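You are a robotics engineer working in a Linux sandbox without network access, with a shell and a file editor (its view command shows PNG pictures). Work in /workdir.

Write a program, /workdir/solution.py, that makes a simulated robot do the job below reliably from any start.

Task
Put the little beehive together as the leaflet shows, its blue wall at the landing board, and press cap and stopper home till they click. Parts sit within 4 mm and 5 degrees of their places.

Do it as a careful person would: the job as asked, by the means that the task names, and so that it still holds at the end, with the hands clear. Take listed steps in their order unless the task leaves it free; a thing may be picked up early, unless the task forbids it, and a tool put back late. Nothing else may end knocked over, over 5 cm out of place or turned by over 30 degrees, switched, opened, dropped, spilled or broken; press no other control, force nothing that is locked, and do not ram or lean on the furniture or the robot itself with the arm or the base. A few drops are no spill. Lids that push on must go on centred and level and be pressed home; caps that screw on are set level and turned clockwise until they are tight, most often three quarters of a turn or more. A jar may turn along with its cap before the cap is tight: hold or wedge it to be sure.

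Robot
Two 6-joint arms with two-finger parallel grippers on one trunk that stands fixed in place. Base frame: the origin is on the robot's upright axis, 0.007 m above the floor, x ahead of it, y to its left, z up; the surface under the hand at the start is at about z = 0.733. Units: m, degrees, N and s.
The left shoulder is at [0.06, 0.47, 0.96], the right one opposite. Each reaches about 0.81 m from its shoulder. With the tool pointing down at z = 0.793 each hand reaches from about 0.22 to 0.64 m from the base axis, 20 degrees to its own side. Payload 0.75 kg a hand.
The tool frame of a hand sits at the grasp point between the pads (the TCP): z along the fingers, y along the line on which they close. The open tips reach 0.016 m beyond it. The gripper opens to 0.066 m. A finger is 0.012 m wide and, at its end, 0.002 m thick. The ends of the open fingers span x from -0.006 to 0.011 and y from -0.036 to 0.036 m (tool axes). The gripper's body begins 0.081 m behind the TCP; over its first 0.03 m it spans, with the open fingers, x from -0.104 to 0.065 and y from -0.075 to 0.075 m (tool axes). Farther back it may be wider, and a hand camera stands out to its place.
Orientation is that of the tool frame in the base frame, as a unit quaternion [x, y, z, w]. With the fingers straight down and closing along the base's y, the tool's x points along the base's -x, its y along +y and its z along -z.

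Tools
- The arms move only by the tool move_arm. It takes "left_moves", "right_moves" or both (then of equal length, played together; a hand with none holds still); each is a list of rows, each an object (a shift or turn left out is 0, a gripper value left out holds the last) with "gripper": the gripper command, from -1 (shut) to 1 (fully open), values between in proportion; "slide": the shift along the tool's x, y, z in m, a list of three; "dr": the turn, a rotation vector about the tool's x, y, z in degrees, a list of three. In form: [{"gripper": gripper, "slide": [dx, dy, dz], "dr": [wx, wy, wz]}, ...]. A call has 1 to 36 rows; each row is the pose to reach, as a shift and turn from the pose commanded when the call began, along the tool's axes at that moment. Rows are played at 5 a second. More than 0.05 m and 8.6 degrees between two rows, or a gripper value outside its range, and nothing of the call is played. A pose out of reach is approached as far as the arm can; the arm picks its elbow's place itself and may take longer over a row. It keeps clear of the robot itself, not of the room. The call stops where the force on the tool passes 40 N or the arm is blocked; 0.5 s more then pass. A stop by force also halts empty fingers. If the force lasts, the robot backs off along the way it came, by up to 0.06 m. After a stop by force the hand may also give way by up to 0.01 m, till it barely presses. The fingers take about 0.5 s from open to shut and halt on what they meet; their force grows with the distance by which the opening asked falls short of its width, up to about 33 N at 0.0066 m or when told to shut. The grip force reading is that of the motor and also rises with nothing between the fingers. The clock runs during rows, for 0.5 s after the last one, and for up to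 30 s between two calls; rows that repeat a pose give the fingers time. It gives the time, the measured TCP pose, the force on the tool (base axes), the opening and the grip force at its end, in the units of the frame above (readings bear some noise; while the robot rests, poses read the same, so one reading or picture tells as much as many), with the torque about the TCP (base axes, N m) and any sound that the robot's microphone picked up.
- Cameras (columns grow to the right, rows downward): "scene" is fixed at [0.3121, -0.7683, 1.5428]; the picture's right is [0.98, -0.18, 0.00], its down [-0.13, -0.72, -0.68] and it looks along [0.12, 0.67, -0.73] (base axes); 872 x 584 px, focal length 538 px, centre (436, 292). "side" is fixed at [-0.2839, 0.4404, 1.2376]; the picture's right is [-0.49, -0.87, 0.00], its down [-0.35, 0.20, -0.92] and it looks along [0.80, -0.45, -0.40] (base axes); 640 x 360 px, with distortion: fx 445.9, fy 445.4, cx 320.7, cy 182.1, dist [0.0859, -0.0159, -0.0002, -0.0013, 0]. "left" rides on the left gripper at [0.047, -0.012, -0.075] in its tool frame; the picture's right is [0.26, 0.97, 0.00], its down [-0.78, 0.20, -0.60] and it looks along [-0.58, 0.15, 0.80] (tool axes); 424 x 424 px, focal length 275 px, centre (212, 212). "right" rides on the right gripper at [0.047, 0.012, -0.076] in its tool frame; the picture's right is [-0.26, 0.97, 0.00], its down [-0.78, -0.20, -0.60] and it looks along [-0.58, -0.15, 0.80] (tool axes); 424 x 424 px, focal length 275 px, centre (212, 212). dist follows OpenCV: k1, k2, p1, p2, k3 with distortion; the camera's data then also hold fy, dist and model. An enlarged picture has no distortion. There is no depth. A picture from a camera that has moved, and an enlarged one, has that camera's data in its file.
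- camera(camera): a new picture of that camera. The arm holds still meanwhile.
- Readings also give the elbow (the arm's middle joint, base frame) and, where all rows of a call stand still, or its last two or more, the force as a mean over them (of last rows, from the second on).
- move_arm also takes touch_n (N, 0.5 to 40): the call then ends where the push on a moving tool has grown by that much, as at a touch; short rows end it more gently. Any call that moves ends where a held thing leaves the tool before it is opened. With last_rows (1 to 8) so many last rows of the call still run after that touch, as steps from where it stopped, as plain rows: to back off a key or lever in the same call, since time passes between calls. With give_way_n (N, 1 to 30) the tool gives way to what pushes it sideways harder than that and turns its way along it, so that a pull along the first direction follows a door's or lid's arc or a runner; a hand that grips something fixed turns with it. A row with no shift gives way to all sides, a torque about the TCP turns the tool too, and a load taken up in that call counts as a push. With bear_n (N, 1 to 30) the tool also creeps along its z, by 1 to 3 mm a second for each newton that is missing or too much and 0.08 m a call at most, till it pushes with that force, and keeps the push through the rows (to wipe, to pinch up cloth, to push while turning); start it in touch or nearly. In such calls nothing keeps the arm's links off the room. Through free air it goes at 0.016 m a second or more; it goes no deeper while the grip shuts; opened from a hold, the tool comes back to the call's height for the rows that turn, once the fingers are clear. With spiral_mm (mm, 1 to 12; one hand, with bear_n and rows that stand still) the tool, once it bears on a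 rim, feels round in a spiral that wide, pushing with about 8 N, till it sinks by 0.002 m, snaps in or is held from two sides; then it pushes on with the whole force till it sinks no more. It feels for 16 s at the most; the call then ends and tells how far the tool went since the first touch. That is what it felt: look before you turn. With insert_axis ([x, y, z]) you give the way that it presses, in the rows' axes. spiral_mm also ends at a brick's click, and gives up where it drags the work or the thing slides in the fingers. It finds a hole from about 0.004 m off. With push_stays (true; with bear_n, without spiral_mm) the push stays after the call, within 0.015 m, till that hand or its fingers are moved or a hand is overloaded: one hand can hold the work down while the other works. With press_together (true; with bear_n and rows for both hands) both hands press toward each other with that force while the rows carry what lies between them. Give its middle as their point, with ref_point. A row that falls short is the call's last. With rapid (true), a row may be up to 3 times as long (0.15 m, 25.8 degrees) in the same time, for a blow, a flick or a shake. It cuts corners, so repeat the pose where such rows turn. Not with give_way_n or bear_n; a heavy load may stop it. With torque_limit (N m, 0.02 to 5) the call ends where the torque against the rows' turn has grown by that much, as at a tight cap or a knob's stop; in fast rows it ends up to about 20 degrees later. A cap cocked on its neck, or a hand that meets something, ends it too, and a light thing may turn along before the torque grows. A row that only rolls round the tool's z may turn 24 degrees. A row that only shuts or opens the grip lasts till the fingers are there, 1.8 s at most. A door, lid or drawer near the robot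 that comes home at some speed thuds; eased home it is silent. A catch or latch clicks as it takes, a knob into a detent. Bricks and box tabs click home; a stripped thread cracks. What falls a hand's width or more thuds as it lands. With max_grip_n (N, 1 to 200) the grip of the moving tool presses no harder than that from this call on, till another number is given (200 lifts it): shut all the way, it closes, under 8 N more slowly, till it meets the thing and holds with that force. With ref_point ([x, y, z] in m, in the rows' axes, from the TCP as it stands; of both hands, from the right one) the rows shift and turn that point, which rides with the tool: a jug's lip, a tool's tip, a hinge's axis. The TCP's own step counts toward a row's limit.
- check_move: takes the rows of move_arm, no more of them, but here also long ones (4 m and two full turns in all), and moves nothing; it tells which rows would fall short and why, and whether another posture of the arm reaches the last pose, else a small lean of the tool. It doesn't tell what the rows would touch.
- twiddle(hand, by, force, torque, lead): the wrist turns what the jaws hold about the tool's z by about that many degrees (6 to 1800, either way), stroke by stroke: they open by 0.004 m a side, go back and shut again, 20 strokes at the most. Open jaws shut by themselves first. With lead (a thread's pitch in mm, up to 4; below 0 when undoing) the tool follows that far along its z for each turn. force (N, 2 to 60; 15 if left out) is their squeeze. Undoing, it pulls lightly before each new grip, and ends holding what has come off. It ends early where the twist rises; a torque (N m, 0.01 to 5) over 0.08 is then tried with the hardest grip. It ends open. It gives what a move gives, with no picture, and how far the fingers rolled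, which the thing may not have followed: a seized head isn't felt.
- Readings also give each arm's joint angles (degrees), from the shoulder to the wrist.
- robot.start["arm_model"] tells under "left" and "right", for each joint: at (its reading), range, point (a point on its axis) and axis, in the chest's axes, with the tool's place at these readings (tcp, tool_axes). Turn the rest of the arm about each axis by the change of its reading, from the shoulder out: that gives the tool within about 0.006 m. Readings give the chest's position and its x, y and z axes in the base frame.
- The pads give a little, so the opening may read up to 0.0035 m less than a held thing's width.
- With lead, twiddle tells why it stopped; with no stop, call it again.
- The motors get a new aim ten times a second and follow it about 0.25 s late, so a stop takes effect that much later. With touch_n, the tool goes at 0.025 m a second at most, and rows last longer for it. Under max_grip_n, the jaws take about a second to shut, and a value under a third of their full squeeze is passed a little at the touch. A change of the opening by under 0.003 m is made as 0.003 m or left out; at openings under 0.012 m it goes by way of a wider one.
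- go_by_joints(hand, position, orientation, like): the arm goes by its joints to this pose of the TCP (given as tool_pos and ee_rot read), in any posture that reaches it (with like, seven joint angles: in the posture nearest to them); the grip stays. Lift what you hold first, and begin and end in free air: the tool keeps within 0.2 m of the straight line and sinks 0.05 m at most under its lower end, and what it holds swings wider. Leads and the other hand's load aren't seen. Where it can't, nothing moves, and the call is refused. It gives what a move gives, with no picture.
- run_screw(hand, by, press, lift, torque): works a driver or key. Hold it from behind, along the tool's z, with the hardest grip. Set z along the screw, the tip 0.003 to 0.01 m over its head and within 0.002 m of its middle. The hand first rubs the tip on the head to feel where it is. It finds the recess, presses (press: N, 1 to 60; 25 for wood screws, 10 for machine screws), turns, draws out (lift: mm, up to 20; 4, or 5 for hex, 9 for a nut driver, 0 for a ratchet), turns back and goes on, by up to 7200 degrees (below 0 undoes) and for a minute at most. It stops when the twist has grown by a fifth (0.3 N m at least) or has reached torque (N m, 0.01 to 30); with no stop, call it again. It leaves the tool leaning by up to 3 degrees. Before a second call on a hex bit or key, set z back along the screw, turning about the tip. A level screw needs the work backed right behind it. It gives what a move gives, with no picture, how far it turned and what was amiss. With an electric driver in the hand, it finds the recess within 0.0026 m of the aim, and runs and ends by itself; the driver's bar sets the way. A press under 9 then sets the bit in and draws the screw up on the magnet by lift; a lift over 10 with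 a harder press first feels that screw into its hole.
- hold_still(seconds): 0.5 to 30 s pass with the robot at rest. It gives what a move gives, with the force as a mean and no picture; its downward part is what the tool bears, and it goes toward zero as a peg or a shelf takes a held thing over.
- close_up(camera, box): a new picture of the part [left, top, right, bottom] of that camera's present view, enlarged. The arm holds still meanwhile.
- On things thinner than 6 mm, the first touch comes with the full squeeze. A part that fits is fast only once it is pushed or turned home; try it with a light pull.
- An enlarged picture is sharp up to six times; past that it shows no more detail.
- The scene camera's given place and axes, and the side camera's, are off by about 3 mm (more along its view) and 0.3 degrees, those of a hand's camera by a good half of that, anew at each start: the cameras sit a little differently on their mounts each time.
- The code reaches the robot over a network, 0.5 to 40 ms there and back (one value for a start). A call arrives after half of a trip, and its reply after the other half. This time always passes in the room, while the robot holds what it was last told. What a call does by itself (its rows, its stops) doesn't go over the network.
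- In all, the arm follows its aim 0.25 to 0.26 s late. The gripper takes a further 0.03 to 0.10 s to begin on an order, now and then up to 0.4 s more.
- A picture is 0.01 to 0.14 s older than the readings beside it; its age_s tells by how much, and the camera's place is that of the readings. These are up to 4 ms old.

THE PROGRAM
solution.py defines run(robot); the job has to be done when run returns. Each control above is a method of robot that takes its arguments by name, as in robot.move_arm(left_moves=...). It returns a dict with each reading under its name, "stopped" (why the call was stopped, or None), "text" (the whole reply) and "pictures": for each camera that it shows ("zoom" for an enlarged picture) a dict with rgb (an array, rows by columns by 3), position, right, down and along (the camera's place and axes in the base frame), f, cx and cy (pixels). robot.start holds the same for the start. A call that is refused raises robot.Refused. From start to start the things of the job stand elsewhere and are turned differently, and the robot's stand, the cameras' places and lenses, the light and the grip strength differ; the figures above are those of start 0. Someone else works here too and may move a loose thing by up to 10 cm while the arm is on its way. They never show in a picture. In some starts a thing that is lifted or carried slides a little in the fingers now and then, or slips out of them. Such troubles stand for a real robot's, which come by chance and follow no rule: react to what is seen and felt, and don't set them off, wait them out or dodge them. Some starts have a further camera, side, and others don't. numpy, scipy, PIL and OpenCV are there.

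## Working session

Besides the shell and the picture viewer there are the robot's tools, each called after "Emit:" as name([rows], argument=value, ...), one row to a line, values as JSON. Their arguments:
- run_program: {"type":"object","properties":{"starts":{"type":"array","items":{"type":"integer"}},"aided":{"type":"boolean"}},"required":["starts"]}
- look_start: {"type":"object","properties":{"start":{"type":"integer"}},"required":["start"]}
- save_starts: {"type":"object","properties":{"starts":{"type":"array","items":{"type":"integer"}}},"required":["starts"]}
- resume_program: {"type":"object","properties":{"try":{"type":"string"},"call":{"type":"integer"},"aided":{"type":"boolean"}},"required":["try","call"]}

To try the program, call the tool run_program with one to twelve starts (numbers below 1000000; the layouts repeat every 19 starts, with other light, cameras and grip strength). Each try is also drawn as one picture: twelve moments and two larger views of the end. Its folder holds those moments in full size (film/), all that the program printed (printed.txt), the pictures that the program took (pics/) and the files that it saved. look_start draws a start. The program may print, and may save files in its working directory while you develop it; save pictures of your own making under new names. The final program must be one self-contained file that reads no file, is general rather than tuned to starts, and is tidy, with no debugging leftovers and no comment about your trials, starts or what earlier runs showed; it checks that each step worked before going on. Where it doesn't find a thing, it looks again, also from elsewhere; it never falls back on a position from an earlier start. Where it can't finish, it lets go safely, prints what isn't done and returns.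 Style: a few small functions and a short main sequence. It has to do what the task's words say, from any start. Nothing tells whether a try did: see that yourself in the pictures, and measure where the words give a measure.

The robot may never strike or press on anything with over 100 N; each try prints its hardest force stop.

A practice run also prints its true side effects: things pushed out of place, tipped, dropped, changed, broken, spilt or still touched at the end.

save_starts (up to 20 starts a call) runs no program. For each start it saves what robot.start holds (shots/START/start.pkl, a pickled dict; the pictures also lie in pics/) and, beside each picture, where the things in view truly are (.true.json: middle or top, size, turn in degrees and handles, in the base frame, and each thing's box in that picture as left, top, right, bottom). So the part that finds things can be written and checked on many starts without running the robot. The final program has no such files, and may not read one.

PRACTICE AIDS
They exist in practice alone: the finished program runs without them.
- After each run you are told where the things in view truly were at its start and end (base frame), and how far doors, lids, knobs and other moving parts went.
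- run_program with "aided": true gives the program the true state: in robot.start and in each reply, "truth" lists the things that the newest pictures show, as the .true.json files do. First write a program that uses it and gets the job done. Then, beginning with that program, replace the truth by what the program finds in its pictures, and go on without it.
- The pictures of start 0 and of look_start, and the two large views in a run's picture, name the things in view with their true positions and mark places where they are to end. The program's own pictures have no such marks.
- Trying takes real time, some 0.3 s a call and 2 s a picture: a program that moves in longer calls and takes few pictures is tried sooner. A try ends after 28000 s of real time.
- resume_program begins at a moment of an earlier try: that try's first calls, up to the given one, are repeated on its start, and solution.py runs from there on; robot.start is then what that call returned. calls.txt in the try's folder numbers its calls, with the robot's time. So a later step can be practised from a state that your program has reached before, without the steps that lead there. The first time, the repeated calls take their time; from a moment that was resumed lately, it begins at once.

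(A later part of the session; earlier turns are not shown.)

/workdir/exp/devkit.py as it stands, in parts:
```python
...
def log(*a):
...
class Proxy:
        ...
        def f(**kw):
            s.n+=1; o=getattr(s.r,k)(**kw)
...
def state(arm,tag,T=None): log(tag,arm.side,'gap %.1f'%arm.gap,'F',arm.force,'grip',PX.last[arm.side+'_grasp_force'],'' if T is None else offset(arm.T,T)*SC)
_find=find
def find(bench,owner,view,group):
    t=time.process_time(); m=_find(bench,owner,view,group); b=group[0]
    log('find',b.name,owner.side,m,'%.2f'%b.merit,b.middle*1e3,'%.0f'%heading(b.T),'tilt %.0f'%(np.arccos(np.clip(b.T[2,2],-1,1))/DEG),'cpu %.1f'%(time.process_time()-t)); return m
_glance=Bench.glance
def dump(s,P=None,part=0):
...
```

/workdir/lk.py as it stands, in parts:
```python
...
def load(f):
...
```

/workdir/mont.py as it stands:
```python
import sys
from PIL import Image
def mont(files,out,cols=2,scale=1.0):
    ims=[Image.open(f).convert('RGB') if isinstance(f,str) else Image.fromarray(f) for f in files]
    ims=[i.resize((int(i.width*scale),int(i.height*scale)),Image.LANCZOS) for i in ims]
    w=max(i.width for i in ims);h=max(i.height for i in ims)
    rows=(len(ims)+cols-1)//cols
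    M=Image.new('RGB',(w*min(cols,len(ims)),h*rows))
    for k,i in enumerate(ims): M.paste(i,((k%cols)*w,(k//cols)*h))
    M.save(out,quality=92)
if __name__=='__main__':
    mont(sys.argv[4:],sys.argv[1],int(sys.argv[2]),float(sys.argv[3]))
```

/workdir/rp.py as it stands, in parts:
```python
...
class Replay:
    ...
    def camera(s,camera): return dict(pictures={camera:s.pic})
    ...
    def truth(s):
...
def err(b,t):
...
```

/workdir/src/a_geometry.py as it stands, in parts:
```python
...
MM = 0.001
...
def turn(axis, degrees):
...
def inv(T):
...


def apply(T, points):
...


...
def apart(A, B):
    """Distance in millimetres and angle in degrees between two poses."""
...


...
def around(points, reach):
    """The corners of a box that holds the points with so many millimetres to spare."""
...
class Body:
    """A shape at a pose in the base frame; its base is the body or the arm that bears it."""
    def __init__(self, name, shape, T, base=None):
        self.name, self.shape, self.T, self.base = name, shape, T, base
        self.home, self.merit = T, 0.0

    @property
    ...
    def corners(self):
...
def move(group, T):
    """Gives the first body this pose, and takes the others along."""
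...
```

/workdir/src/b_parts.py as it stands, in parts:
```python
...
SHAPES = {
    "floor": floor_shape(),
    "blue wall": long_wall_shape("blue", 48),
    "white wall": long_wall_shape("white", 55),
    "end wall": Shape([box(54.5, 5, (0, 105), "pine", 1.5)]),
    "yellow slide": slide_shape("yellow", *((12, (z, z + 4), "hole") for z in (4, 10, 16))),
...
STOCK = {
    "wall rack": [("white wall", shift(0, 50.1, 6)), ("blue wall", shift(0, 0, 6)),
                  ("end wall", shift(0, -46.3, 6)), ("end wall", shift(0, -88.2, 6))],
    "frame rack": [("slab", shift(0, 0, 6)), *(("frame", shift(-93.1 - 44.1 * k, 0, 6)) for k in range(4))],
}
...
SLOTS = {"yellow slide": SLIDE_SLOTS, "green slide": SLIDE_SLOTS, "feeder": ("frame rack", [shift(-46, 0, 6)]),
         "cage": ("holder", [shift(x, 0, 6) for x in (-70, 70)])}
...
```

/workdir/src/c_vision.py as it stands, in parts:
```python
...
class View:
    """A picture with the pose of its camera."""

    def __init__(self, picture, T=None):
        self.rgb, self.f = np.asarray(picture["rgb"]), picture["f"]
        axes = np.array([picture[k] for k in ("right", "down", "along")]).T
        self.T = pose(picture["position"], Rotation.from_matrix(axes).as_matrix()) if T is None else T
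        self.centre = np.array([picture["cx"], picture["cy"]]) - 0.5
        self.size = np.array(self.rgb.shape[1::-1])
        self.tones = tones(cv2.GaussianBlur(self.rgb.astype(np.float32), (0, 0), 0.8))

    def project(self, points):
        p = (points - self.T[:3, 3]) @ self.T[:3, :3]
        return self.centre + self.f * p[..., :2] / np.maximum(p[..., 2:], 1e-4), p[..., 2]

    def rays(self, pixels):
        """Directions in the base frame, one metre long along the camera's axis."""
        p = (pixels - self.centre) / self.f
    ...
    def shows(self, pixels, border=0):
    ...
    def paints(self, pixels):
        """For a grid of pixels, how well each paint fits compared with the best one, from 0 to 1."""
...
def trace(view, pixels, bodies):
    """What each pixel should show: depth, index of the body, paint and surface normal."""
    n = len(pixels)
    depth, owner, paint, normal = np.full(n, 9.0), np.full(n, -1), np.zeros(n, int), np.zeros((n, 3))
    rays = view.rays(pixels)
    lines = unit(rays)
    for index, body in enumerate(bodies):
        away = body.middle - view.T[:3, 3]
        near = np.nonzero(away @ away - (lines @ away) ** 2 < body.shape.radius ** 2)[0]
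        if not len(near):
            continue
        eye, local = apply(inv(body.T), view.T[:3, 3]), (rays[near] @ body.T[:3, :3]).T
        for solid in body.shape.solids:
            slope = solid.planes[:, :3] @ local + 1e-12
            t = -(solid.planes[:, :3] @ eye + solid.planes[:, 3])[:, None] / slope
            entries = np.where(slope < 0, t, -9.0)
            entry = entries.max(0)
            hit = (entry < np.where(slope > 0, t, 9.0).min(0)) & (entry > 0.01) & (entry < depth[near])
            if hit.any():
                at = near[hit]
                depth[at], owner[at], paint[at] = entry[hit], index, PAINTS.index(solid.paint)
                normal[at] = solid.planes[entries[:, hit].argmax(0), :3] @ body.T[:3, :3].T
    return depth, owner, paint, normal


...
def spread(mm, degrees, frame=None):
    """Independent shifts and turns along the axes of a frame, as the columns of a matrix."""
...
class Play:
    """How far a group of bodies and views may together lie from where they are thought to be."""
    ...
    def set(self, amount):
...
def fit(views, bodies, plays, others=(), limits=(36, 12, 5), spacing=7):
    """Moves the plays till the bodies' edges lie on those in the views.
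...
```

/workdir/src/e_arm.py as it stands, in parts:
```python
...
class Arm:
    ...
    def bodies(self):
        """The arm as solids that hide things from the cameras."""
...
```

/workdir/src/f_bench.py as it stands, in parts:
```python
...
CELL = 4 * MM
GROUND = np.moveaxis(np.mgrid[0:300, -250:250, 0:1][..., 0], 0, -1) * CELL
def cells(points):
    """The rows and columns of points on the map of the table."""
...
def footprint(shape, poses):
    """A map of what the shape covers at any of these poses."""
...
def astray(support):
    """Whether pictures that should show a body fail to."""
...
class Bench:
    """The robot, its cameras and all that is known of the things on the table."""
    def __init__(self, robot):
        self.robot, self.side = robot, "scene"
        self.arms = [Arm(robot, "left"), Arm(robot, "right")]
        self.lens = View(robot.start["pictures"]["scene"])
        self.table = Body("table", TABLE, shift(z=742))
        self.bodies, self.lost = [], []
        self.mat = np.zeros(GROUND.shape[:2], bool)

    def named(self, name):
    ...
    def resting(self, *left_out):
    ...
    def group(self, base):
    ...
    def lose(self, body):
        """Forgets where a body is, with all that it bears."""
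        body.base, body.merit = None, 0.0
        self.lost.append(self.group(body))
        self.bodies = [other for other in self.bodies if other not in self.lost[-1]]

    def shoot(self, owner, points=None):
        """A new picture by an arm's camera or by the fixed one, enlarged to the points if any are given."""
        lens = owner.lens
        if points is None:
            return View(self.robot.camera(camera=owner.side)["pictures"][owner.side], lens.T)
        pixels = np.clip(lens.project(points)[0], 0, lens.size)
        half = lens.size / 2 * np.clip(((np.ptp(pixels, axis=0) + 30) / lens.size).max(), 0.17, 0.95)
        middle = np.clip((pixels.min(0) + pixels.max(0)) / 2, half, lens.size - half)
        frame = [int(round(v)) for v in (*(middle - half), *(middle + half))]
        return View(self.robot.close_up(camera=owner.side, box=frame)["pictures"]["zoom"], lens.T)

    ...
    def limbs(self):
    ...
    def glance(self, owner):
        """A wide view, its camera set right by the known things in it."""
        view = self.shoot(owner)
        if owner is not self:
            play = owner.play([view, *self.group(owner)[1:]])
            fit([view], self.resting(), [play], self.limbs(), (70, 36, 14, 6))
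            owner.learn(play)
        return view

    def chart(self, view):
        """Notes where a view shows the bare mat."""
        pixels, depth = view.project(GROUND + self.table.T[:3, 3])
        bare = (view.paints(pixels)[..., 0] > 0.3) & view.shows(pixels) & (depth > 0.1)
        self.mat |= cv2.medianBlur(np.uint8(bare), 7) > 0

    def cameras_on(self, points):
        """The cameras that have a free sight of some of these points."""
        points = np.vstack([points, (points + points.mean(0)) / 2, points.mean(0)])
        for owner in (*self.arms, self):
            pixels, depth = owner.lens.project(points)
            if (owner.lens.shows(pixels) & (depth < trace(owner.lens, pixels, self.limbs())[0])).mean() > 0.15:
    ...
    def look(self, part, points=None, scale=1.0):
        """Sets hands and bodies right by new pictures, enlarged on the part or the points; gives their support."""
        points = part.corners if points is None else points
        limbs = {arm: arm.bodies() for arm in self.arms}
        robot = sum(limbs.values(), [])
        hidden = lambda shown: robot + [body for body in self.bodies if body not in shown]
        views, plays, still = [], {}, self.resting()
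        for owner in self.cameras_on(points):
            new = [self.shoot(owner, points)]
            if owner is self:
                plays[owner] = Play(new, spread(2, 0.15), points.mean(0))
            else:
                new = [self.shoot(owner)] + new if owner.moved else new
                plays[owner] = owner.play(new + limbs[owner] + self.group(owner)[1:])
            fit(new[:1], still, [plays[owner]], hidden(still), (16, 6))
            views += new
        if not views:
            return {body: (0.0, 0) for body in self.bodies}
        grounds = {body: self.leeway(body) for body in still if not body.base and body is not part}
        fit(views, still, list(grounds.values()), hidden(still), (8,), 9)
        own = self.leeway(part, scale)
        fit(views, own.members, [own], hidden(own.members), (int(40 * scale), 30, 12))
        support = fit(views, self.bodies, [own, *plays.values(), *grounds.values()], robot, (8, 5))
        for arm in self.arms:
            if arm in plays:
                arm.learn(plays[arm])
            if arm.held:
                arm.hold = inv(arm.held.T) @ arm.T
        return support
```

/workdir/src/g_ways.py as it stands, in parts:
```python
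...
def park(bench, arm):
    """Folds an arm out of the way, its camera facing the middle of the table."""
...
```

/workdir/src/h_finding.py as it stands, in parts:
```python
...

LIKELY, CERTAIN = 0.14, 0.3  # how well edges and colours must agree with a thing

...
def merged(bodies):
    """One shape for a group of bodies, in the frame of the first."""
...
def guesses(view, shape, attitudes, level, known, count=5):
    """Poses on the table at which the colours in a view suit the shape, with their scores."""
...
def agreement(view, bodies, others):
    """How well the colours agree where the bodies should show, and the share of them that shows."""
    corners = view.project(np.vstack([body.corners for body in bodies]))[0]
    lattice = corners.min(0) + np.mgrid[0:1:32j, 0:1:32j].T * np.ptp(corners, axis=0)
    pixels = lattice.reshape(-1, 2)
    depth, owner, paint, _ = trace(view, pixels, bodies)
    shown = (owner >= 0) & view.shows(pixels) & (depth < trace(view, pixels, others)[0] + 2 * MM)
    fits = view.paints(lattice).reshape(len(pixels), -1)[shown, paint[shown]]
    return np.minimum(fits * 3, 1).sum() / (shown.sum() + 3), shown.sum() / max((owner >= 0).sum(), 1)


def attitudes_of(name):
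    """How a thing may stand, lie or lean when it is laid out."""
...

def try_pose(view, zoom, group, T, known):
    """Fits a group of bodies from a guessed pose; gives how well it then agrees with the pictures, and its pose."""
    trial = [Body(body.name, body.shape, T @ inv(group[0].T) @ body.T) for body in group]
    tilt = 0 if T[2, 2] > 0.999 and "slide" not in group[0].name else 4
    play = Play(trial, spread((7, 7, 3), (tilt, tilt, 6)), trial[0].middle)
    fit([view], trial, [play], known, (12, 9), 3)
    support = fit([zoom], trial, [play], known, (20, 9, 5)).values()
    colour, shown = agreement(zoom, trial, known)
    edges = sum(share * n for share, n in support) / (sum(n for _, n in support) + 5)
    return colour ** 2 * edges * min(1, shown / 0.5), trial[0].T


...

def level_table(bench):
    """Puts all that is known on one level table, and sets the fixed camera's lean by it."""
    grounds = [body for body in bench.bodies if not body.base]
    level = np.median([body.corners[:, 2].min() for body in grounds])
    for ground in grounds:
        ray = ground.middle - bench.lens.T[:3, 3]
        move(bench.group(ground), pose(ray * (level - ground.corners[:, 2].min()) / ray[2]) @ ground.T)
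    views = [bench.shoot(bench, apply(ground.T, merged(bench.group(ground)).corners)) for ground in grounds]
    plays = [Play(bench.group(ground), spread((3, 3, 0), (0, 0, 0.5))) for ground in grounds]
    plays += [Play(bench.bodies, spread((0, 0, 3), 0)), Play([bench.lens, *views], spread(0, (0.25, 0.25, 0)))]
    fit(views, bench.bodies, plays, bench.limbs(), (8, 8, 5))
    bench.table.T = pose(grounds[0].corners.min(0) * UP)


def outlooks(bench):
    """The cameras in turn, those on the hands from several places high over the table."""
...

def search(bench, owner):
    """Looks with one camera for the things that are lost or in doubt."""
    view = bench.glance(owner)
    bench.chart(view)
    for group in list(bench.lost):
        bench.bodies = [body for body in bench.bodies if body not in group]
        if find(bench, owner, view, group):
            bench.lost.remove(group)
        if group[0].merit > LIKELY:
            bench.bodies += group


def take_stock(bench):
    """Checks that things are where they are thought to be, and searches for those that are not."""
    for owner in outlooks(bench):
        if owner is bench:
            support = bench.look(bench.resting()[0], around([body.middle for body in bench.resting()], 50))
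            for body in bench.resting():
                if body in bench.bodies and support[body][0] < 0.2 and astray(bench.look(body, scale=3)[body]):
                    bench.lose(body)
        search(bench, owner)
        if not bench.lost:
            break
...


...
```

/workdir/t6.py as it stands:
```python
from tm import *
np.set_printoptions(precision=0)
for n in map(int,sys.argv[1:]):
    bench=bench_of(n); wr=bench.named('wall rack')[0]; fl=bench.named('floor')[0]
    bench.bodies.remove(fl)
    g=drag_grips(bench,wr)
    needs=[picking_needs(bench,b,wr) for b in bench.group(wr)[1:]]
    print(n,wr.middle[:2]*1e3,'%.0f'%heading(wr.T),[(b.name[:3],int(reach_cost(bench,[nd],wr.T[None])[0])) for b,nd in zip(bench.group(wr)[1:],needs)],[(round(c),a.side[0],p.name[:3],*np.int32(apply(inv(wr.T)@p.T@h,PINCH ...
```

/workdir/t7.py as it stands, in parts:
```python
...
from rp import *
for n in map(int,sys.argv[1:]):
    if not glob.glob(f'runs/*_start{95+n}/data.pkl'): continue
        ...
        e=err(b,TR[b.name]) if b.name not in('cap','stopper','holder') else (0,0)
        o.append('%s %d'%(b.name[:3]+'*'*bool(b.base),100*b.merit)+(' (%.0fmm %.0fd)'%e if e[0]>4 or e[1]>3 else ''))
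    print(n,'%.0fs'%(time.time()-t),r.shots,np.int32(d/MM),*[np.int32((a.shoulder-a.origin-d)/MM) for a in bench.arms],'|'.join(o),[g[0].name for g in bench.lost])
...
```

View /workdir/v/a.jpg

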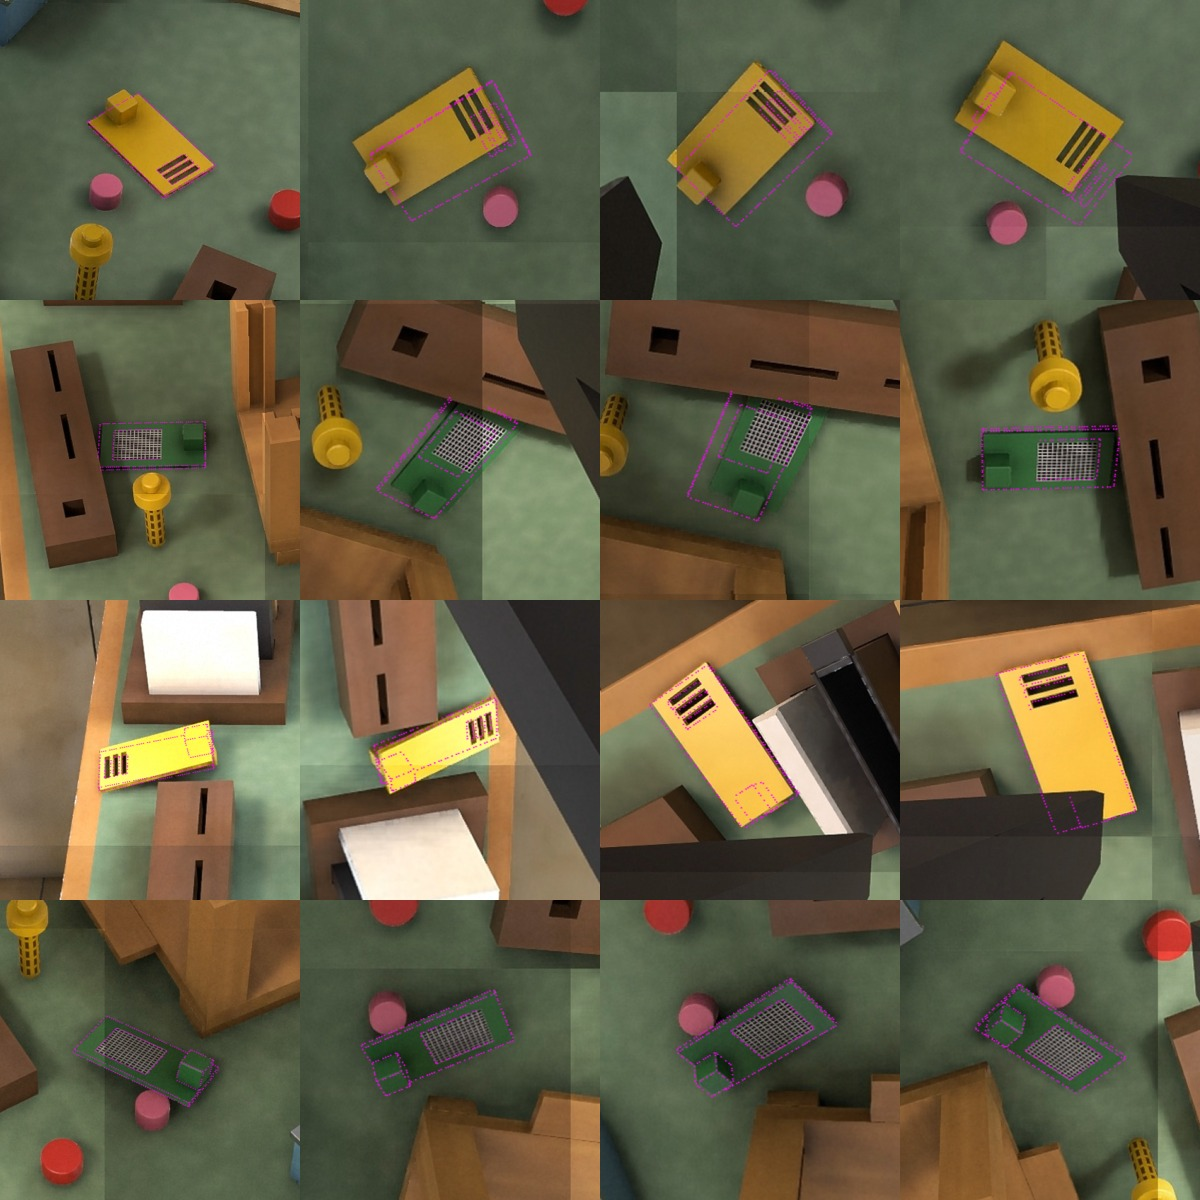

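```bash
cd /workdir && python3 - <<'E'
s=open('src/h_finding.py').read()
a=s.index('def try_pose'); b=s.index('def level_table')
s=s[:a]+'''class Search:
    """The search for a group of bodies, with the enlarged pictures that it has taken so far."""

    def __init__(self, bench, group):
        self.bench, self.group, self.body, self.shape = bench, group, group[0], merged(group)
        self.merit, self.zooms = 0.0, []

    def pictures_of(self, T, owner, view):
        """The newest pictures of a place, one from each outlook."""
        middle = apply(T, self.shape.middle)
        near = {wide: zoom for spot, wide, zoom in self.zooms if np.linalg.norm(spot - middle) < 0.5 * self.shape.radius}
        if view not in near and view.shows(view.project(middle)[0]):
            near[view] = self.bench.shoot(owner, around(middle, 0.85 * self.shape.radius / MM))
            self.zooms.append((middle, view, near[view]))
        return list(near.values())[-3:]

    def trial(self, T, owner, view):
        """Fits the bodies from a guessed pose; gives how well they then agree, their pose and how much of them was seen."""
        zooms, known = self.pictures_of(T, owner, view), self.bench.bodies + self.bench.limbs()
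        if not zooms:
            return 0.0, T, 0.0
        trial = [Body(body.name, body.shape, T @ inv(self.body.T) @ body.T) for body in self.group]
        tilt = 0 if T[2, 2] > 0.999 and "slide" not in self.body.name else 4
        play = Play(trial, spread((7, 7, 3), (tilt, tilt, 6)), apply(T, self.shape.middle))
        lenses = [Play([zoom], spread(1.5, 0)) for zoom in zooms]
        fit([view], trial, [play], known, (12, 9), 3)
        support = fit(zooms, trial, [play, *lenses], known, (24, 10, 5)).values()
        colour, shown = np.transpose([agreement(zoom, trial, known) for zoom in zooms]) + 1e-6
        for lens in lenses:
            lens.set(np.zeros(3))
        edges = sum(share * n for share, n in support) / (sum(n for _, n in support) + 5)
        return np.average(colour, weights=shown) ** 2 * edges * np.tanh(1.6 * shown.sum()), trial[0].T, shown.sum()

    def go_on(self, owner, view):
        """Puts the bodies where they agree best with this view and the earlier ones; tells whether that is certain."""
        bench, body = self.bench, self.body
        ranked = guesses(view, self.shape, attitudes_of(body.name), bench.table.T[2, 3], bench.bodies + bench.limbs())
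        starts = [body.T] * int(self.merit > 0)
        for score, T in sorted(ranked, key=first, reverse=True):
            new = not any(np.less(apart(T, other), (25, 20)).all() for other in starts)
            if new and len(starts) < 8 and score > max(0.42, max(map(first, ranked)) - 0.15):
                starts.append(T)
        found = [(0.0, body.T, 0.0, None), *((*self.trial(T, owner, view), None) for T in starts)]
        if starts and body.name == "floor":
            found.append((*self.trial(max(found, key=first)[1] @ turn("z", 180), owner, view), None))
        rack, seats = SLOTS.get(body.name, ("", ()))
        for base, seat in itertools.product(bench.named(rack), seats):
            if agreement(view, [Body(body.name, body.shape, base.T @ seat)], bench.bodies + bench.limbs())[0] > 0.35:
                merit, T, seen = self.trial(base.T @ seat, owner, view)
                found.append((1.15 * merit * (apart(T, base.T @ seat)[0] < 8), T, seen, base))
        self.merit, T, seen, body.base = max(found, key=first)
        move(self.group, T)
        return self.merit > CERTAIN and seen > 1.2


'''+s[b:]
s=s.replace('''    for group in list(bench.lost):
        bench.bodies = [body for body in bench.bodies if body not in group]
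        if find(bench, owner, view, group):
            bench.lost.remove(group)
        if group[0].merit > LIKELY:
            bench.bodies += group
''','''    for search in list(searches):
        bench.bodies = [body for body in bench.bodies if body not in search.group]
        if search.go_on(owner, view):
            searches.remove(search)
        if search.merit > LIKELY:
            bench.bodies += search.group
''').replace('def search(bench, owner):','def look_for(bench, owner, searches):').replace('0.14, 0.3 ','0.13, 0.24 ')
a=s.index('def take_stock')
s=s[:a]+'''def find_lost(bench):
    """Searches for the things that are lost, from as many places as it takes."""
    searches, owners = [Search(bench, group) for group in bench.lost], outlooks(bench)
    while searches and (owner := next(owners, None)):
        look_for(bench, owner, searches)
    bench.lost = [group for group in bench.lost if group[0] not in bench.bodies]


def take_stock(bench):
    """Checks that things are where they are thought to be, and searches for those that are not."""
    for arm in bench.arms:
        park(bench, arm)
    support = bench.look(bench.resting()[0], around([body.middle for body in bench.resting()], 50))
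    for body in bench.resting():
        if body in bench.bodies and support[body][0] < 0.2 and astray(bench.look(body, scale=3)[body]):
            bench.lose(body)
    find_lost(bench)


def survey(bench):
    """Finds everything on the table."""
    for name in ("floor", "roof", "crown board", "wall rack", "frame rack", "holder", "feeder",
                 "yellow slide", "green slide", "cage", "stopper", "cap"):
        ground = Body(name, SHAPES[name], np.eye(4))
        bench.lost.append([ground, *(Body(kind, SHAPES[kind], seat, ground) for kind, seat in STOCK.get(name, ()))])
    searches = [Search(bench, group) for group in bench.lost]
    for owner in outlooks(bench):
        look_for(bench, owner, searches)
        if owner is bench and bench.bodies:
            level_table(bench)
    bench.lost = [group for group in bench.lost if group[0] not in bench.bodies]
    for body in bench.bodies:
        body.home = body.T
'''
open('src/h_finding.py','w').write(s)
s=open('src/a_geometry.py').read()
s=s.replace('''        self.name, self.shape, self.T, self.base = name, shape, T, base
        self.home, self.merit = T, 0.0
''','''        self.name, self.shape, self.T, self.base, self.home = name, shape, T, base, T
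''')
open('src/a_geometry.py','w').write(s)
s=open('src/f_bench.py').read()
s=s.replace("        body.base, body.merit = None, 0.0\n        self.lost","        body.base = None\n        self.lost")
open('src/f_bench.py','w').write(s)
s=open('t7.py').read().replace("for n in map","""_g=Search.go_on; Body.merit=0; Body.k=0
def g(s,*a): r=_g(s,*a); s.body.merit=s.merit; s.body.k+=1; return r
Search.go_on=g
for n in map""").replace("'%s %d'%(b.name[:3]+'*'*bool(b.base),100*b.merit)","'%s %d'%(b.name[:3]+'*'*bool(b.base)+str(b.k)*(b.k>2),100*b.merit)")
open('t7.py','w').write(s)
s=open('exp/devkit.py').read()
s=s.replace("_find=find\ndef find(bench,owner,view,group):\n    t=time.process_time(); m=_find(bench,owner,view,group); b=group[0]\n    log('find',b.name,owner.side,m,'%.2f'%b.merit,","_find=Search.go_on\ndef find(s,owner,view):\n    t=time.process_time(); m=_find(s,owner,view); b=s.body\n    log('find',b.name,owner.side,m,'%.2f'%s.merit,").replace("_glance=Bench.glance","Search.go_on=find\n_glance=Bench.glance")
open('exp/devkit.py','w').write(s)
E
./par t7.py | sed 's/ [3-6][0-9]|/|/g'
```

```text
0 37s 115 [-5 -1  1] [-1  0 -5] [ 4 -5  2] flo|roo|cro|gre|sto3 26|cap3 24|fra4|wal5 27|fee*5 26|hol7 17|yel7 17 ['cage']
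1 36s 102 [ 0 -1 -2] [-5  6  1] [-6 -8  3] roo|cro|yel|cap3 27|wal4|fra4|hol4|fee*4|cag4|flo6|gre7 40 ['stopper']
2 28s 71 [-3  1 -4] [-3  0 -1] [-5 -3 -4] flo|wal|hol|yel|gre|cag 44 (5mm 0d)|roo3|cro3|cap3 28|fee5 24|fra7 13|sto7 34 []
3 25s 87 [ 4 -2 -2] [-7  1  0] [0 0 1] flo|roo|wal 28|hol|yel|cag|sto|cap 24|cro3|fra4 26|fee4 26 ['green slide']
4 25s 75 [  4   3 -13] [-6  3 -1] [-6 -3  3] flo|roo|cro|yel 39 (4mm 2d)|gre|hol3 27|cag3|sto3 29|cap3 25|fra4|fee*5|wal6 38 []
5 20s 60 [-9 -2 -6] [8 3 3] [-2  1  1] flo|roo|wal|hol|yel 48 (10mm 179d)|gre|cag|sto|cap|cro3|fra4|fee4 32 (5mm 1d) []
6 25s 79 [0 3 0] [1 2 0] [-8  0 -3] flo|roo|wal|hol|yel|cag|sto|cap|cro3|fra5|fee*5|gre7 20 []
7 29s 75 [ 0  2 -9] [-1 -5  1] [-8 -4  0] flo|roo|cro|hol|gre 35 (3mm 19d)|yel3 28|sto3|cap3 27|fra4|fee*5|wal6|cag7 36 []
8 25s 73 [-2  2 -3] [5 5 2] [-1  7  0] flo|roo|cro|hol|yel|gre|cag|sto|cap|wal4|fra4 46 ['feeder']
9 23s 66 [ 5 -2  0] [-4 -1 -1] [ 1 -5  5] flo|roo|wal|yel|gre|cag|cro3|hol3|fee3 26 (4mm 0d)|sto3 29|fra4 27|cap7 25 []
10 31s 103 [ 2  0 -3] [ 2 -1  0] [ 5 -5  2] flo|roo|wal 28|yel|cag|cro3|hol3 26|sto3 25|fra5 26|gre7 14|cap7 16 ['feeder']
11 35s 111 [-1  0 -5] [ 4 -1  6] [-8  4  0] flo|roo|wal|yel|sto|cro3|fee*4 29|fra6|gre6 27|hol7 17 ['cage', 'cap']
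12 32s 72 [ 5 -5  5] [ 2 -2  0] [5 2 2] flo|roo|gre|cag|cap|cro3|hol3 26|wal4 26|fee*4 27|sto4|fra6|yel7 24 []
13 30s 83 [ 0  0 -6] [-2  0 -3] [1 3 3] roo|cro|gre|cag|cap 28|flo3 27|hol3 25|sto3 29|wal4|fra4|fee4 34 (5mm 0d) ['yellow slide']
14 25s 76 [-2  0 -4] [-1  1  4] [ 0 -2 -1] flo|roo|cro|wal|hol|gre|cag|sto|yel3|cap3|fra6 26|fee*6 39 []
15 29s 92 [ 3  1 -5] [-1  3  3] [-5  7 -1] flo|roo|gre|cag|cro3|hol3 25|yel3|sto4 27|fra5|wal6|fee*7 16 ['cap']
16 33s 100 [-4  1  2] [ 0 -2  0] [-1 -1 -1] flo 29|roo|cro|hol|gre|sto|cap 27|fra5|wal6|fee*6 27|yel7 23 ['cage']
17 31s 83 [-1  3 -6] [-8  0 -2] [-6 -2  0] flo|roo|cro|hol|gre|cag* 51 (5mm 0d)|sto|cap|fra5|fee*5|wal6 27|yel6 24 []
18 31s 96 [ 5 -4  1] [-10   0   0] [-3  0 -1] flo|roo|wal 29|sto|cro3|fra4 27|yel4 37 (1mm 3d)|cag4|fee*5|gre6 42 ['holder', 'cap']
```

```bash
cd /workdir && python3 - <<'E'
s=open('src/c_vision.py').read()
s=s.replace('''    """A picture with the pose of its camera."""

    def __init__(self, picture, T=None):''','''    """A picture, with the pose of its camera and the robot's limbs as they were at the time."""

    def __init__(self, picture, T=None, limbs=()):''')
s=s.replace('''(0, 0), 0.8))

    def project''','''(0, 0), 0.8))
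        self.riders = [(limb.shape, inv(self.T) @ limb.T) for limb in limbs]

    @property
    def limbs(self):
        return [Body("limb", shape, self.T @ T) for shape, T in self.riders]

    def project''')
s=s.replace("for index, body in enumerate(bodies):\n        away","for index, body in enumerate([*bodies, *view.limbs]):\n        away")
open('src/c_vision.py','w').write(s)
s=open('src/f_bench.py').read()
s=s.replace('[owner.side], lens.T)','[owner.side], lens.T, self.limbs())').replace('["zoom"], lens.T)','["zoom"], lens.T, self.limbs())')
s=s.replace("fit([view], self.resting(), [play], self.limbs(), (70, 36, 14, 6))","fit([view], self.resting(), [play], self.group(owner)[1:], (70, 36, 14, 6))")
s=s.replace('''        limbs = {arm: arm.bodies() for arm in self.arms}
        robot = sum(limbs.values(), [])
        hidden = lambda shown: robot + [body''','''        hidden = lambda shown: [body''').replace("new + limbs[owner] + self.group","new + self.group").replace("*grounds.values()], robot, (8, 5))","*grounds.values()], limits=(8, 5))")
open('src/f_bench.py','w').write(s)
s=open('src/h_finding.py').read()
s=s.replace("self.bench.bodies + self.bench.limbs()","self.bench.bodies").replace("bench.bodies + bench.limbs()","bench.bodies").replace("plays, bench.limbs(), (8, 8, 5))","plays, limits=(8, 8, 5))")
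s=s.replace('''    depth, owner, paint, _ = trace(view, pixels, bodies)
    shown = (owner >= 0) & view.shows(pixels) & (depth < trace(view, pixels, others)[0] + 2 * MM)
    fits = view.paints(lattice).reshape(len(pixels), -1)[shown, paint[shown]]
    return np.minimum(fits * 3, 1).sum() / (shown.sum() + 3), shown.sum() / max((owner >= 0).sum(), 1)''','''    depth, owner, paint, _ = trace(view, pixels, bodies)
    shown = (owner >= 0) & (owner < len(bodies)) & view.shows(pixels) & (depth < trace(view, pixels, others)[0] + 2 * MM)
    fits = view.paints(lattice).reshape(len(pixels), -1)[shown, paint[shown]]
    return np.minimum(fits * 3, 1).sum() / (shown.sum() + 3), min(shown.mean() / 0.55, 1)''')
s=s.replace('''        fit([view], trial, [play], known, (12, 9), 3)
''','''        if T is not self.body.T:
            fit([view], trial, [play], known, (12, 9), 3)
''')
open('src/h_finding.py','w').write(s)
E
./par t7.py | sed 's/ [3-6][0-9]|/|/g' | cut -d']' -f1,4-
```

```text
0 32s 91 [-5 -1  1] flo|roo|cro|gre|hol3|sto3 26|cap3 24|wal4 27|fra4|cag4 36 (5mm 0d)|fee*5 28|yel5 25 (3mm 3d) []
1 32s 85 [ 0 -1 -2] roo|cro|yel|cap 28|flo4|wal4|fra4|hol4|fee*4|cag4|gre5 26|sto6 26 []
2 27s 69 [-3  1 -4] flo|wal|hol|yel|gre|cag 43 (5mm 0d)|roo3|cro3|cap3 28|fra4|fee7 13 (295mm 85d)|sto7 34 []
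3 28s 85 [ 4 -2 -2] flo|roo|wal 28|hol|cag|sto|cap 24|cro3|yel3|fra4 26|fee4 25|gre*7 13 []
4 24s 64 [  4   3 -13] flo|roo|cro|hol|yel 39 (5mm 2d)|gre|cag3|sto3 29|cap3 25|wal4|fra4|fee*4 48 []
5 21s 66 [-9 -2 -6] flo|roo|wal|yel 48 (10mm 179d)|gre|cag|sto|cap|cro3|hol3|fra4|fee5 33 (5mm 1d) []
6 24s 63 [0 2 0] flo|roo|wal|hol|yel|cag|sto|cap|cro3|gre3|fra4|fee*4 47 []
7 25s 64 [  0   2 -10] flo|roo|cro|hol|yel|gre 34 (3mm 19d)|cag3|sto3|cap3 27|wal4|fra4|fee*4 46 []
8 26s 71 [-2  2 -3] flo|roo|cro|yel|gre|cag|sto|cap|hol3|wal4|fra4|fee*4 45 []
9 28s 76 [ 5 -2  0] flo|roo|wal|yel|gre|cag|cro3|sto3 29|fra4 27|fee4 29 (4mm 0d)|hol7|cap7 21 []
10 29s 85 [ 2  0 -3] flo|roo|wal 29|yel 29 (5mm 1d)|cag|cro3|sto3 25|fra4 28|hol4|fee*4 31 (4mm 0d)|gre4|cap7 15 []
11 33s 100 [-1  0 -5] flo|roo|wal|yel|sto|cro3|cap3|fra4|fee*4|cag4|gre5|hol7 27 []
12 33s 72 [ 4 -5  5] flo|roo|gre|cag|cap|cro3|hol3 27|wal4 26|sto4|fra5|fee7 24 (295mm 61d)|yel7 24 []
13 32s 81 [ 0  0 -6] flo|roo|cro|gre|cag|sto|cap 28|hol3|wal4|fra4|fee4 34 (5mm 0d)|yel7 16 (10mm 0d) []
14 25s 67 [-3  1 -5] flo|roo|cro|wal|hol|gre|cag|sto|yel3 44 (4mm 1d)|cap3|fra4 51 (4mm 1d)|fee*6 29 []
15 31s 85 [ 3  1 -5] flo|roo|gre|cag|cro3|hol3 24|yel3|wal4|sto4 27|cap4 24|fra5|fee*6 25 []
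16 32s 90 [-4  1  2] flo 29|roo|cro|hol|gre|sto|cap 27|yel3 30 (4mm 2d)|wal4 25|fra5|fee*6|cag7 33 []
17 32s 80 [-1  4 -6] flo|roo|cro|hol|gre|cag* 52 (6mm 0d)|sto|cap|fra4 37 (4mm 0d)|fee*4|wal6 26|yel6 26 (4mm 2d) []
18 33s 91 [ 5 -4  2] flo|roo|wal 29|sto|cro3|fra4 28|yel4 41 (1mm 4d)|gre4|cag4|fee*5|hol7 29|cap7 21 []
```

```bash
cd /workdir && python3 - <<'E'
s=open('src/h_finding.py').read()
s=s.replace("play = Play(trial, spread((7, 7, 3), (tilt, tilt, 6))","play = Play(trial, spread((7, 7, 3 if tilt or len(zooms) == 1 else 0.7), (tilt, tilt, 6))")
s=s.replace('''        return np.average(colour, weights=shown) ** 2 * edges * np.tanh(1.6 * shown.sum()), trial[0].T, shown.sum()''','''        footing = np.exp(-((trial[0].corners[:, 2].min() - apply(T, self.body.shape.corners)[:, 2].min()) / (10 * MM)) ** 4)
        return np.average(colour, weights=shown) ** 2 * edges * footing * np.tanh(2 * shown.sum()), trial[0].T, shown.sum()''')
open('src/h_finding.py','w').write(s)
E
cat > t9.py <<'E'
from rp import *
_t=Search.trial
def t(s,T,o,v):
    r=_t(s,T,o,v)
    if s.body.name.startswith(name):
        b=Body(s.body.name,s.body.shape,r[1]); e=err(b,TR[b.name])
        if r[0]>0.1 or e[0]<25: O.append('v%d %d/%.1f(%.0f,%.0f z%.0f)'%(s.bench.robot.k,100*r[0],r[2],*e,(b.corners[:,2].min()-s.bench.table.T[2,3])/MM))
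    return r
Search.trial=t
for a in sys.argv[1:]:
    n,name=a.split(':'); r=Replay(int(n)); bench=Bench(r); TR=r.truth(); O=[]; survey(bench); print(a,*O)
E
export OMP_NUM_THREADS=1 OPENBLAS_NUM_THREADS=1; python3 t9.py 2:fee 12:fee 3:gre & python3 t9.py 5:yel 13:yel; wait
```

```text
5:yel v0 39/0.8(12,1 z-2) v0 33/0.8(15,178 z-4) v0 27/0.8(11,180 z-1) v0 24/0.8(14,164 z-2) v0 21/0.8(20,177 z-1) v0 7/1.0(6,152 z-2) v0 8/0.8(12,157 z-2) v0 21/0.9(32,150 z4) v1 48/1.7(10,1 z1) v1 13/1.7(11,178 z-3) v1 8/1.7(19,179 z-12) v1 29/1.7(10,180 z1) v1 12/1.7(18,169 z-6) v1 5/2.0(12,146 z0) v1 11/1.8(14,177 z-5) v1 48/1.7(11,1 z0)
13:yel v0 34/0.8(3,0 z-0) v0 22/0.8(18,20 z2) v0 21/0.8(4,172 z-5) v0 13/0.8(7,179 z-8) v0 12/0.9(6,170 z-2) v0 9/0.9(23,158 z-2) v0 5/0.9(19,114 z-1) v1 34/0.8(4,1 z1) v2 34/0.8(3,1 z2) v3 17/1.0(4,5 z2) v3 7/1.7(16,23 z-3) v3 13/1.0(3,180 z-1) v3 7/1.6(24,178 z-1) v3 12/1.0(3,165 z-1) v3 3/0.7(20,38 z-1) v3 5/1.8(17,26 z-5) v3 9/1.0(17,179 z-0) v4 17/1.0(5,5 z2) v5 17/1.0(5,5 z3) v6 17/1.0(8,0 z5) v6 10/1.0(3,178 z-4) v6 6/1.0(2,168 z0) v6 5/1.0(9,21 z-3) v6 5/1.0(20,173 z-3) v6 17/1.0(8,0 z3) v6 6/1.0(6,167 z-1) v6 3/0.9(5,177 z-2)
2:fee v0 11/0.9(604,84 z-2) v0 11/0.9(604,84 z-3) v1 12/0.9(603,84 z6) v1 0/0.0(7,0 z4) v2 12/0.9(602,84 z5) v2 12/1.0(207,82 z-2) v2 11/1.0(207,82 z-1) v2 4/0.1(11,1 z3) v3 12/0.9(602,84 z5) v3 35/0.8(13,1 z0) v3 35/0.8(13,1 z0) v3 19/0.9(16,4 z0) v3 16/0.9(20,15 z-0) v3 11/0.8(17,25 z-0) v3 12/0.8(19,22 z0) v3 34/0.9(11,0 z4) v4 30/0.9(10,0 z4) v5 33/0.8(9,0 z4) v6 6/0.5(9,1 z4) v6 12/1.0(307,85 z-5) v6 11/1.0(307,85 z-5) v6 6/0.5(9,1 z4)
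12:fee v0 14/0.5(603,79 z-0) v0 14/0.5(614,84 z1) v0 15/0.6(552,77 z-3) v0 15/0.6(552,77 z-2) v0 10/0.8(548,62 z-1) v0 20/0.6(622,56 z-0) v0 20/0.6(623,56 z-1) v1 20/0.6(625,54 z0) v2 19/0.6(626,54 z0) v3 19/0.6(626,55 z0) v3 30/0.6(4,1 z-0) v3 12/0.4(7,26 z1) v3 12/0.6(29,88 z-1) v3 11/0.6(32,87 z-3) v3 30/0.6(5,0 z2) v3 30/0.6(10,0 z6) v4 30/0.6(10,0 z6) v5 18/1.6(9,0 z5) v5 18/1.6(9,0 z5) v6 18/1.6(8,0 z5) v6 25/1.0(297,61 z1) v6 25/1.0(297,61 z0) v6 18/1.7(8,0 z5)
3:gre v0 11/0.4(5,3 z4) v1 12/0.6(5,2 z6) v2 12/0.6(5,2 z7) v3 17/0.7(6,2 z4) v3 17/0.7(6,1 z5) v3 12/0.8(19,179 z4) v4 17/0.7(6,2 z4) v5 17/0.7(6,2 z3) v6 12/0.9(6,2 z4) v6 12/0.9(6,2 z5)
```

```bash
cd /workdir && python3 - <<'E'
s=open('src/h_finding.py').read()
a=s.index('class Search'); b=s.index('def level_table')
s=s[:a]+'''class Search:
    """The search for a group of bodies, with the wide and the enlarged pictures that it has used so far."""

    def __init__(self, bench, group):
        self.bench, self.group, self.body, self.shape = bench, group, group[0], merged(group)
        self.merit, self.views, self.zooms = 0.0, [], []

    def pictures_of(self, trial, owner):
        """The two enlarged pictures, from different outlooks, that show the bodies best."""
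        middle, view = apply(trial[0].T, self.shape.middle), self.views[-1]
        near = {wide: zoom for spot, wide, zoom in self.zooms if np.linalg.norm(spot - middle) < 0.5 * self.shape.radius}
        worth = lambda picture: np.prod(agreement(picture, trial, self.bench.bodies))
        if view not in near and worth(view) > 0.08:
            near[view] = self.bench.shoot(owner, around(middle, 0.85 * self.shape.radius / MM))
            self.zooms.append((middle, view, near[view]))
        return sorted(near.values(), key=worth)[-2:]

    def trial(self, T, owner):
        """Fits the bodies from a guessed pose; gives how well they then agree, their pose and how much of them was seen."""
        trial, known = [Body(body.name, body.shape, T @ inv(self.body.T) @ body.T) for body in self.group], self.bench.bodies
        tilt = 0 if T[2, 2] > 0.999 and "slide" not in self.body.name else 4
        play = Play(trial, spread((7, 7, 3 if tilt or len(self.views) == 1 else 1), (tilt, tilt, 6)), apply(T, self.shape.middle))
        if T is not self.body.T:
            fit(self.views[-1:], trial, [play], known, (12, 9), 3)
        zooms = self.pictures_of(trial, owner)
        if not zooms:
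            return 0.0, T, 0.0
        lenses = [Play([zoom], spread(1.5, 0)) for zoom in zooms]
        support = fit(zooms, trial, [play, *lenses], known, (24, 10, 5)).values()
        (colour, shown), overall = [np.transpose([agreement(view, trial, known) for view in views]) + 1e-6
                                    for views in (zooms, self.views)]
        for lens in lenses:
            lens.set(np.zeros(3))
        merit = sum(share * n for share, n in support) / (sum(n for _, n in support) + 5) * np.tanh(2 * shown.sum())
        merit *= np.average(colour, weights=shown) ** 2 * min(np.average(overall[0], weights=overall[1]) / 0.6, 1) ** 2
        sunk = trial[0].corners[:, 2].min() - apply(T, self.body.shape.corners)[:, 2].min()
        return merit * np.exp(-(sunk / (10 * MM)) ** 4), trial[0].T, shown.sum()

    def go_on(self, owner, view):
        """Puts the bodies where they agree best with this view and the earlier ones; tells whether that is certain."""
        bench, body = self.bench, self.body
        self.views.append(view)
        ranked = guesses(view, self.shape, attitudes_of(body.name), bench.table.T[2, 3], bench.bodies)
        starts = [body.T] * int(self.merit > 0)
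        for score, T in sorted(ranked, key=first, reverse=True):
            new = not any(np.less(apart(T, other), (25, 20)).all() for other in starts)
            if new and len(starts) < 8 and score > max(0.42, max(map(first, ranked)) - 0.15):
                starts.append(T)
        found = [(0.0, body.T, 0.0, None), *((*self.trial(T, owner), None) for T in starts)]
        if starts and body.name == "floor":
            found.append((*self.trial(max(found, key=first)[1] @ turn("z", 180), owner), None))
        rack, seats = SLOTS.get(body.name, ("", ()))
        for base, seat in itertools.product(bench.named(rack), seats):
            merit, T, seen = self.trial(base.T @ seat, owner)
            found.append((1.3 * merit * (apart(T, base.T @ seat)[0] < 8), T, seen, base))
        self.merit, T, seen, body.base = max(found, key=first)
        move(self.group, T)
        return self.merit > CERTAIN and seen > 1.1


'''+s[b:]
open('src/h_finding.py','w').write(s)
E
./par t7.py | sed 's/ [3-6][0-9]|/|/g' | cut -d']' -f1,4-
```

```text
0 33s 84 [-5 -1  1] flo|roo|cro|hol|gre|yel3 26|sto3 26|cap3 24|wal4 27|fra4|fee*4|cag4 35 []
1 35s 85 [ 0 -1 -1] roo|cro|yel|cap 28|flo4|wal4|fra4|hol4|fee*4|gre4|cag4|sto4 29 []
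2 30s 76 [-4  0 -3] flo|wal|hol|yel|gre|cag 43 (4mm 0d)|roo3|cro3|cap3 27|sto4|fra5|fee*7 33 []
3 32s 89 [ 4 -2 -2] flo|roo|cro|wal 29|hol|cag|sto|cap 24|yel3|fra4 26|fee4 25|gre*7 24 []
4 27s 72 [  4   2 -12] flo|roo|cro|hol|yel|gre|cag3|sto3 29|cap3 25|wal4|fra4|fee*5 26 []
5 24s 74 [-9 -2 -6] flo|roo|cro|wal|yel|gre|cag|sto|cap|fra4|hol4|fee4 32 (5mm 1d) []
6 27s 76 [0 3 0] flo|roo|cro|wal|hol|yel|cag|sto|cap|gre3|fra4|fee*4 54 []
7 28s 67 [ 0  0 -7] flo|roo|cro|hol|yel 38 (5mm 1d)|gre 33 (3mm 20d)|cag|sto3|cap3 27|wal4|fra4|fee*4 54 []
8 31s 81 [-2  1 -2] flo|roo|cro|yel|gre|cag|sto|cap|hol3|wal4|fra4|fee*4 52 []
9 31s 78 [ 5 -2  0] flo|roo|cro|wal|yel|gre|cag|sto3 29|fra4 27|fee4 29|hol7|cap7 21 []
10 33s 87 [ 2 -1 -1] flo 28|roo|wal 28|yel 30 (6mm 2d)|cag|cro3 39 (4mm 0d)|hol3|gre3|sto3 25|fra5 28|fee*7 20|cap7 17 []
11 34s 88 [-1  0 -4] flo|roo|wal|yel|sto|cro3|cap3|fra4|hol4|fee*4|gre4|cag4 41 []
12 39s 84 [ 5 -5  5] flo|roo|gre|cag|cap|cro3|hol3 25|sto3|wal4 26|fra5|fee7 24 (294mm 61d)|yel7 17 (3mm 5d) []
13 33s 86 [ 0  0 -6] flo|roo|cro|gre|cag|sto|cap 28|hol3|wal4|fra4|fee4|yel4 27 (3mm 4d) []
14 24s 66 [-3  1 -5] flo|roo|cro|wal|hol|yel 41 (4mm 2d)|gre|cag|sto|cap3 28|fra4|fee*4 57 []
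15 31s 84 [ 4  2 -4] flo|roo|gre 36 (4mm 1d)|cag|cro3|hol3 25|yel3|wal4|sto4 27|cap4 24|fra5|fee*5 27 []
16 35s 95 [-4  1  2] flo 29|roo|cro|hol|gre|sto|cap 27|yel3 29 (4mm 2d)|wal4 24|cag4|fra5|fee*6 40 []
17 38s 85 [-1  3 -6] flo|roo|cro|hol|gre|cag*|sto|cap|fra4|fee*4|wal5 24|yel7 23 (16mm 180d) []
18 36s 90 [ 5 -4  1] flo|roo|cro|wal 29|sto|fra4 28|fee*4 26|yel4 41 (1mm 3d)|gre4|cag4|hol7|cap7 32 []
```

```bash
cd /workdir && python3 - <<'E'
s=open('src/h_finding.py').read()
s=s.replace('''            if new and len(starts) < 8 and score > max(0.42, max(map(first, ranked)) - 0.15):
''','''            if new and len(starts) < 8 and score > max(0.42, ranked[0][0] - 0.15):
''').replace('''        starts = [body.T] * int(self.merit > 0)
        for score, T in sorted(ranked, key=first, reverse=True):''','''        ranked = sorted((guess for guess in ranked if bench.on_table(apply(guess[1], self.shape.middle))), key=first)[::-1]
        starts = [body.T] * int(self.merit > 0)
        for score, T in ranked:''')
open('src/h_finding.py','w').write(s)
s=open('src/f_bench.py').read()
s=s.replace('''        self.mat |= cv2.medianBlur(np.uint8(bare), 7) > 0
''','''        self.mat |= cv2.medianBlur(np.uint8(bare), 7) > 0
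        patches = cv2.findContours(np.uint8(self.mat), cv2.RETR_EXTERNAL, cv2.CHAIN_APPROX_SIMPLE)[0]
        self.rim = cv2.convexHull(max(patches, key=cv2.contourArea, default=self.rim))

    def on_table(self, point):
        return cv2.pointPolygonTest(self.rim, np.float32(cells(point)[::-1]), True) * CELL > -10 * MM
''').replace("self.mat = np.zeros(GROUND.shape[:2], bool)","self.mat, self.rim = np.zeros(GROUND.shape[:2], bool), np.zeros((1, 2), np.int32)")
open('src/f_bench.py','w').write(s)
E
export OMP_NUM_THREADS=1 OPENBLAS_NUM_THREADS=1; python3 t9.py 12:fee & python3 t9.py 17:yel; wait; python3 - <<'E'
from dev import *
ims=[]
for n in range(19):
    B,mat,*_=pickle.load(open(f'v/sv{n}.pkl','rb')); im=np.dstack([mat*0,mat*150,mat*0]).astype(np.uint8)
    for k,T,b in B: im[footprint(SHAPES[k],[T]),0]=255
    ims.append(np.ascontiguousarray(im[::-1,::-1]))
mont(ims,'v/a.jpg',5,0.55)
E
```

```text
Traceback (most recent call last):
  File "/workdir/t9.py", line 11, in <module>
    n,name=a.split(':'); r=Replay(int(n)); bench=Bench(r); TR=r.truth(); O=[]; survey(bench); print(a,*O)
                                                                               ~~~~~~^^^^^^^
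  File "/workdir/src/h_finding.py", line 220, in survey
    look_for(bench, owner, searches)
    ~~~~~~~~^^^^^^^^^^^^^^^^^^^^^^^^
  File "/workdir/src/h_finding.py", line 187, in look_for
    if search.go_on(owner, view):
       ~~~~~~~~~~~~^^^^^^^^^^^^^
  File "/workdir/src/h_finding.py", line 142, in go_on
    found = [(0.0, body.T, 0.0, None), *((*self.trial(T, owner), None) for T in starts)]
            ^^^^^^^^^^^^^^^^^^^^^^^^^^^^^^^^^^^^^^^^^^^^^^^^^^^^^^^^^^^^^^^^^^^^^^^^^^^^
  File "/workdir/src/h_finding.py", line 142, in <genexpr>
    found = [(0.0, body.T, 0.0, None), *((*self.trial(T, owner), None) for T in starts)]
                                           ~~~~~~~~~~^^^^^^^^^^
TypeError: t() missing 1 required positional argument: 'v'
Traceback (most recent call last):
  File "/workdir/t9.py", line 11, in <module>
    n,name=a.split(':'); r=Replay(int(n)); bench=Bench(r); TR=r.truth(); O=[]; survey(bench); print(a,*O)
                                                                               ~~~~~~^^^^^^^
  File "/workdir/src/h_finding.py", line 220, in survey
    look_for(bench, owner, searches)
    ~~~~~~~~^^^^^^^^^^^^^^^^^^^^^^^^
  File "/workdir/src/h_finding.py", line 187, in look_for
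    if search.go_on(owner, view):
       ~~~~~~~~~~~~^^^^^^^^^^^^^
  File "/workdir/src/h_finding.py", line 142, in go_on
    found = [(0.0, body.T, 0.0, None), *((*self.trial(T, owner), None) for T in starts)]
            ^^^^^^^^^^^^^^^^^^^^^^^^^^^^^^^^^^^^^^^^^^^^^^^^^^^^^^^^^^^^^^^^^^^^^^^^^^^^
  File "/workdir/src/h_finding.py", line 142, in <genexpr>
    found = [(0.0, body.T, 0.0, None), *((*self.trial(T, owner), None) for T in starts)]
                                           ~~~~~~~~~~^^^^^^^^^^
TypeError: t() missing 1 required positional argument: 'v'
```

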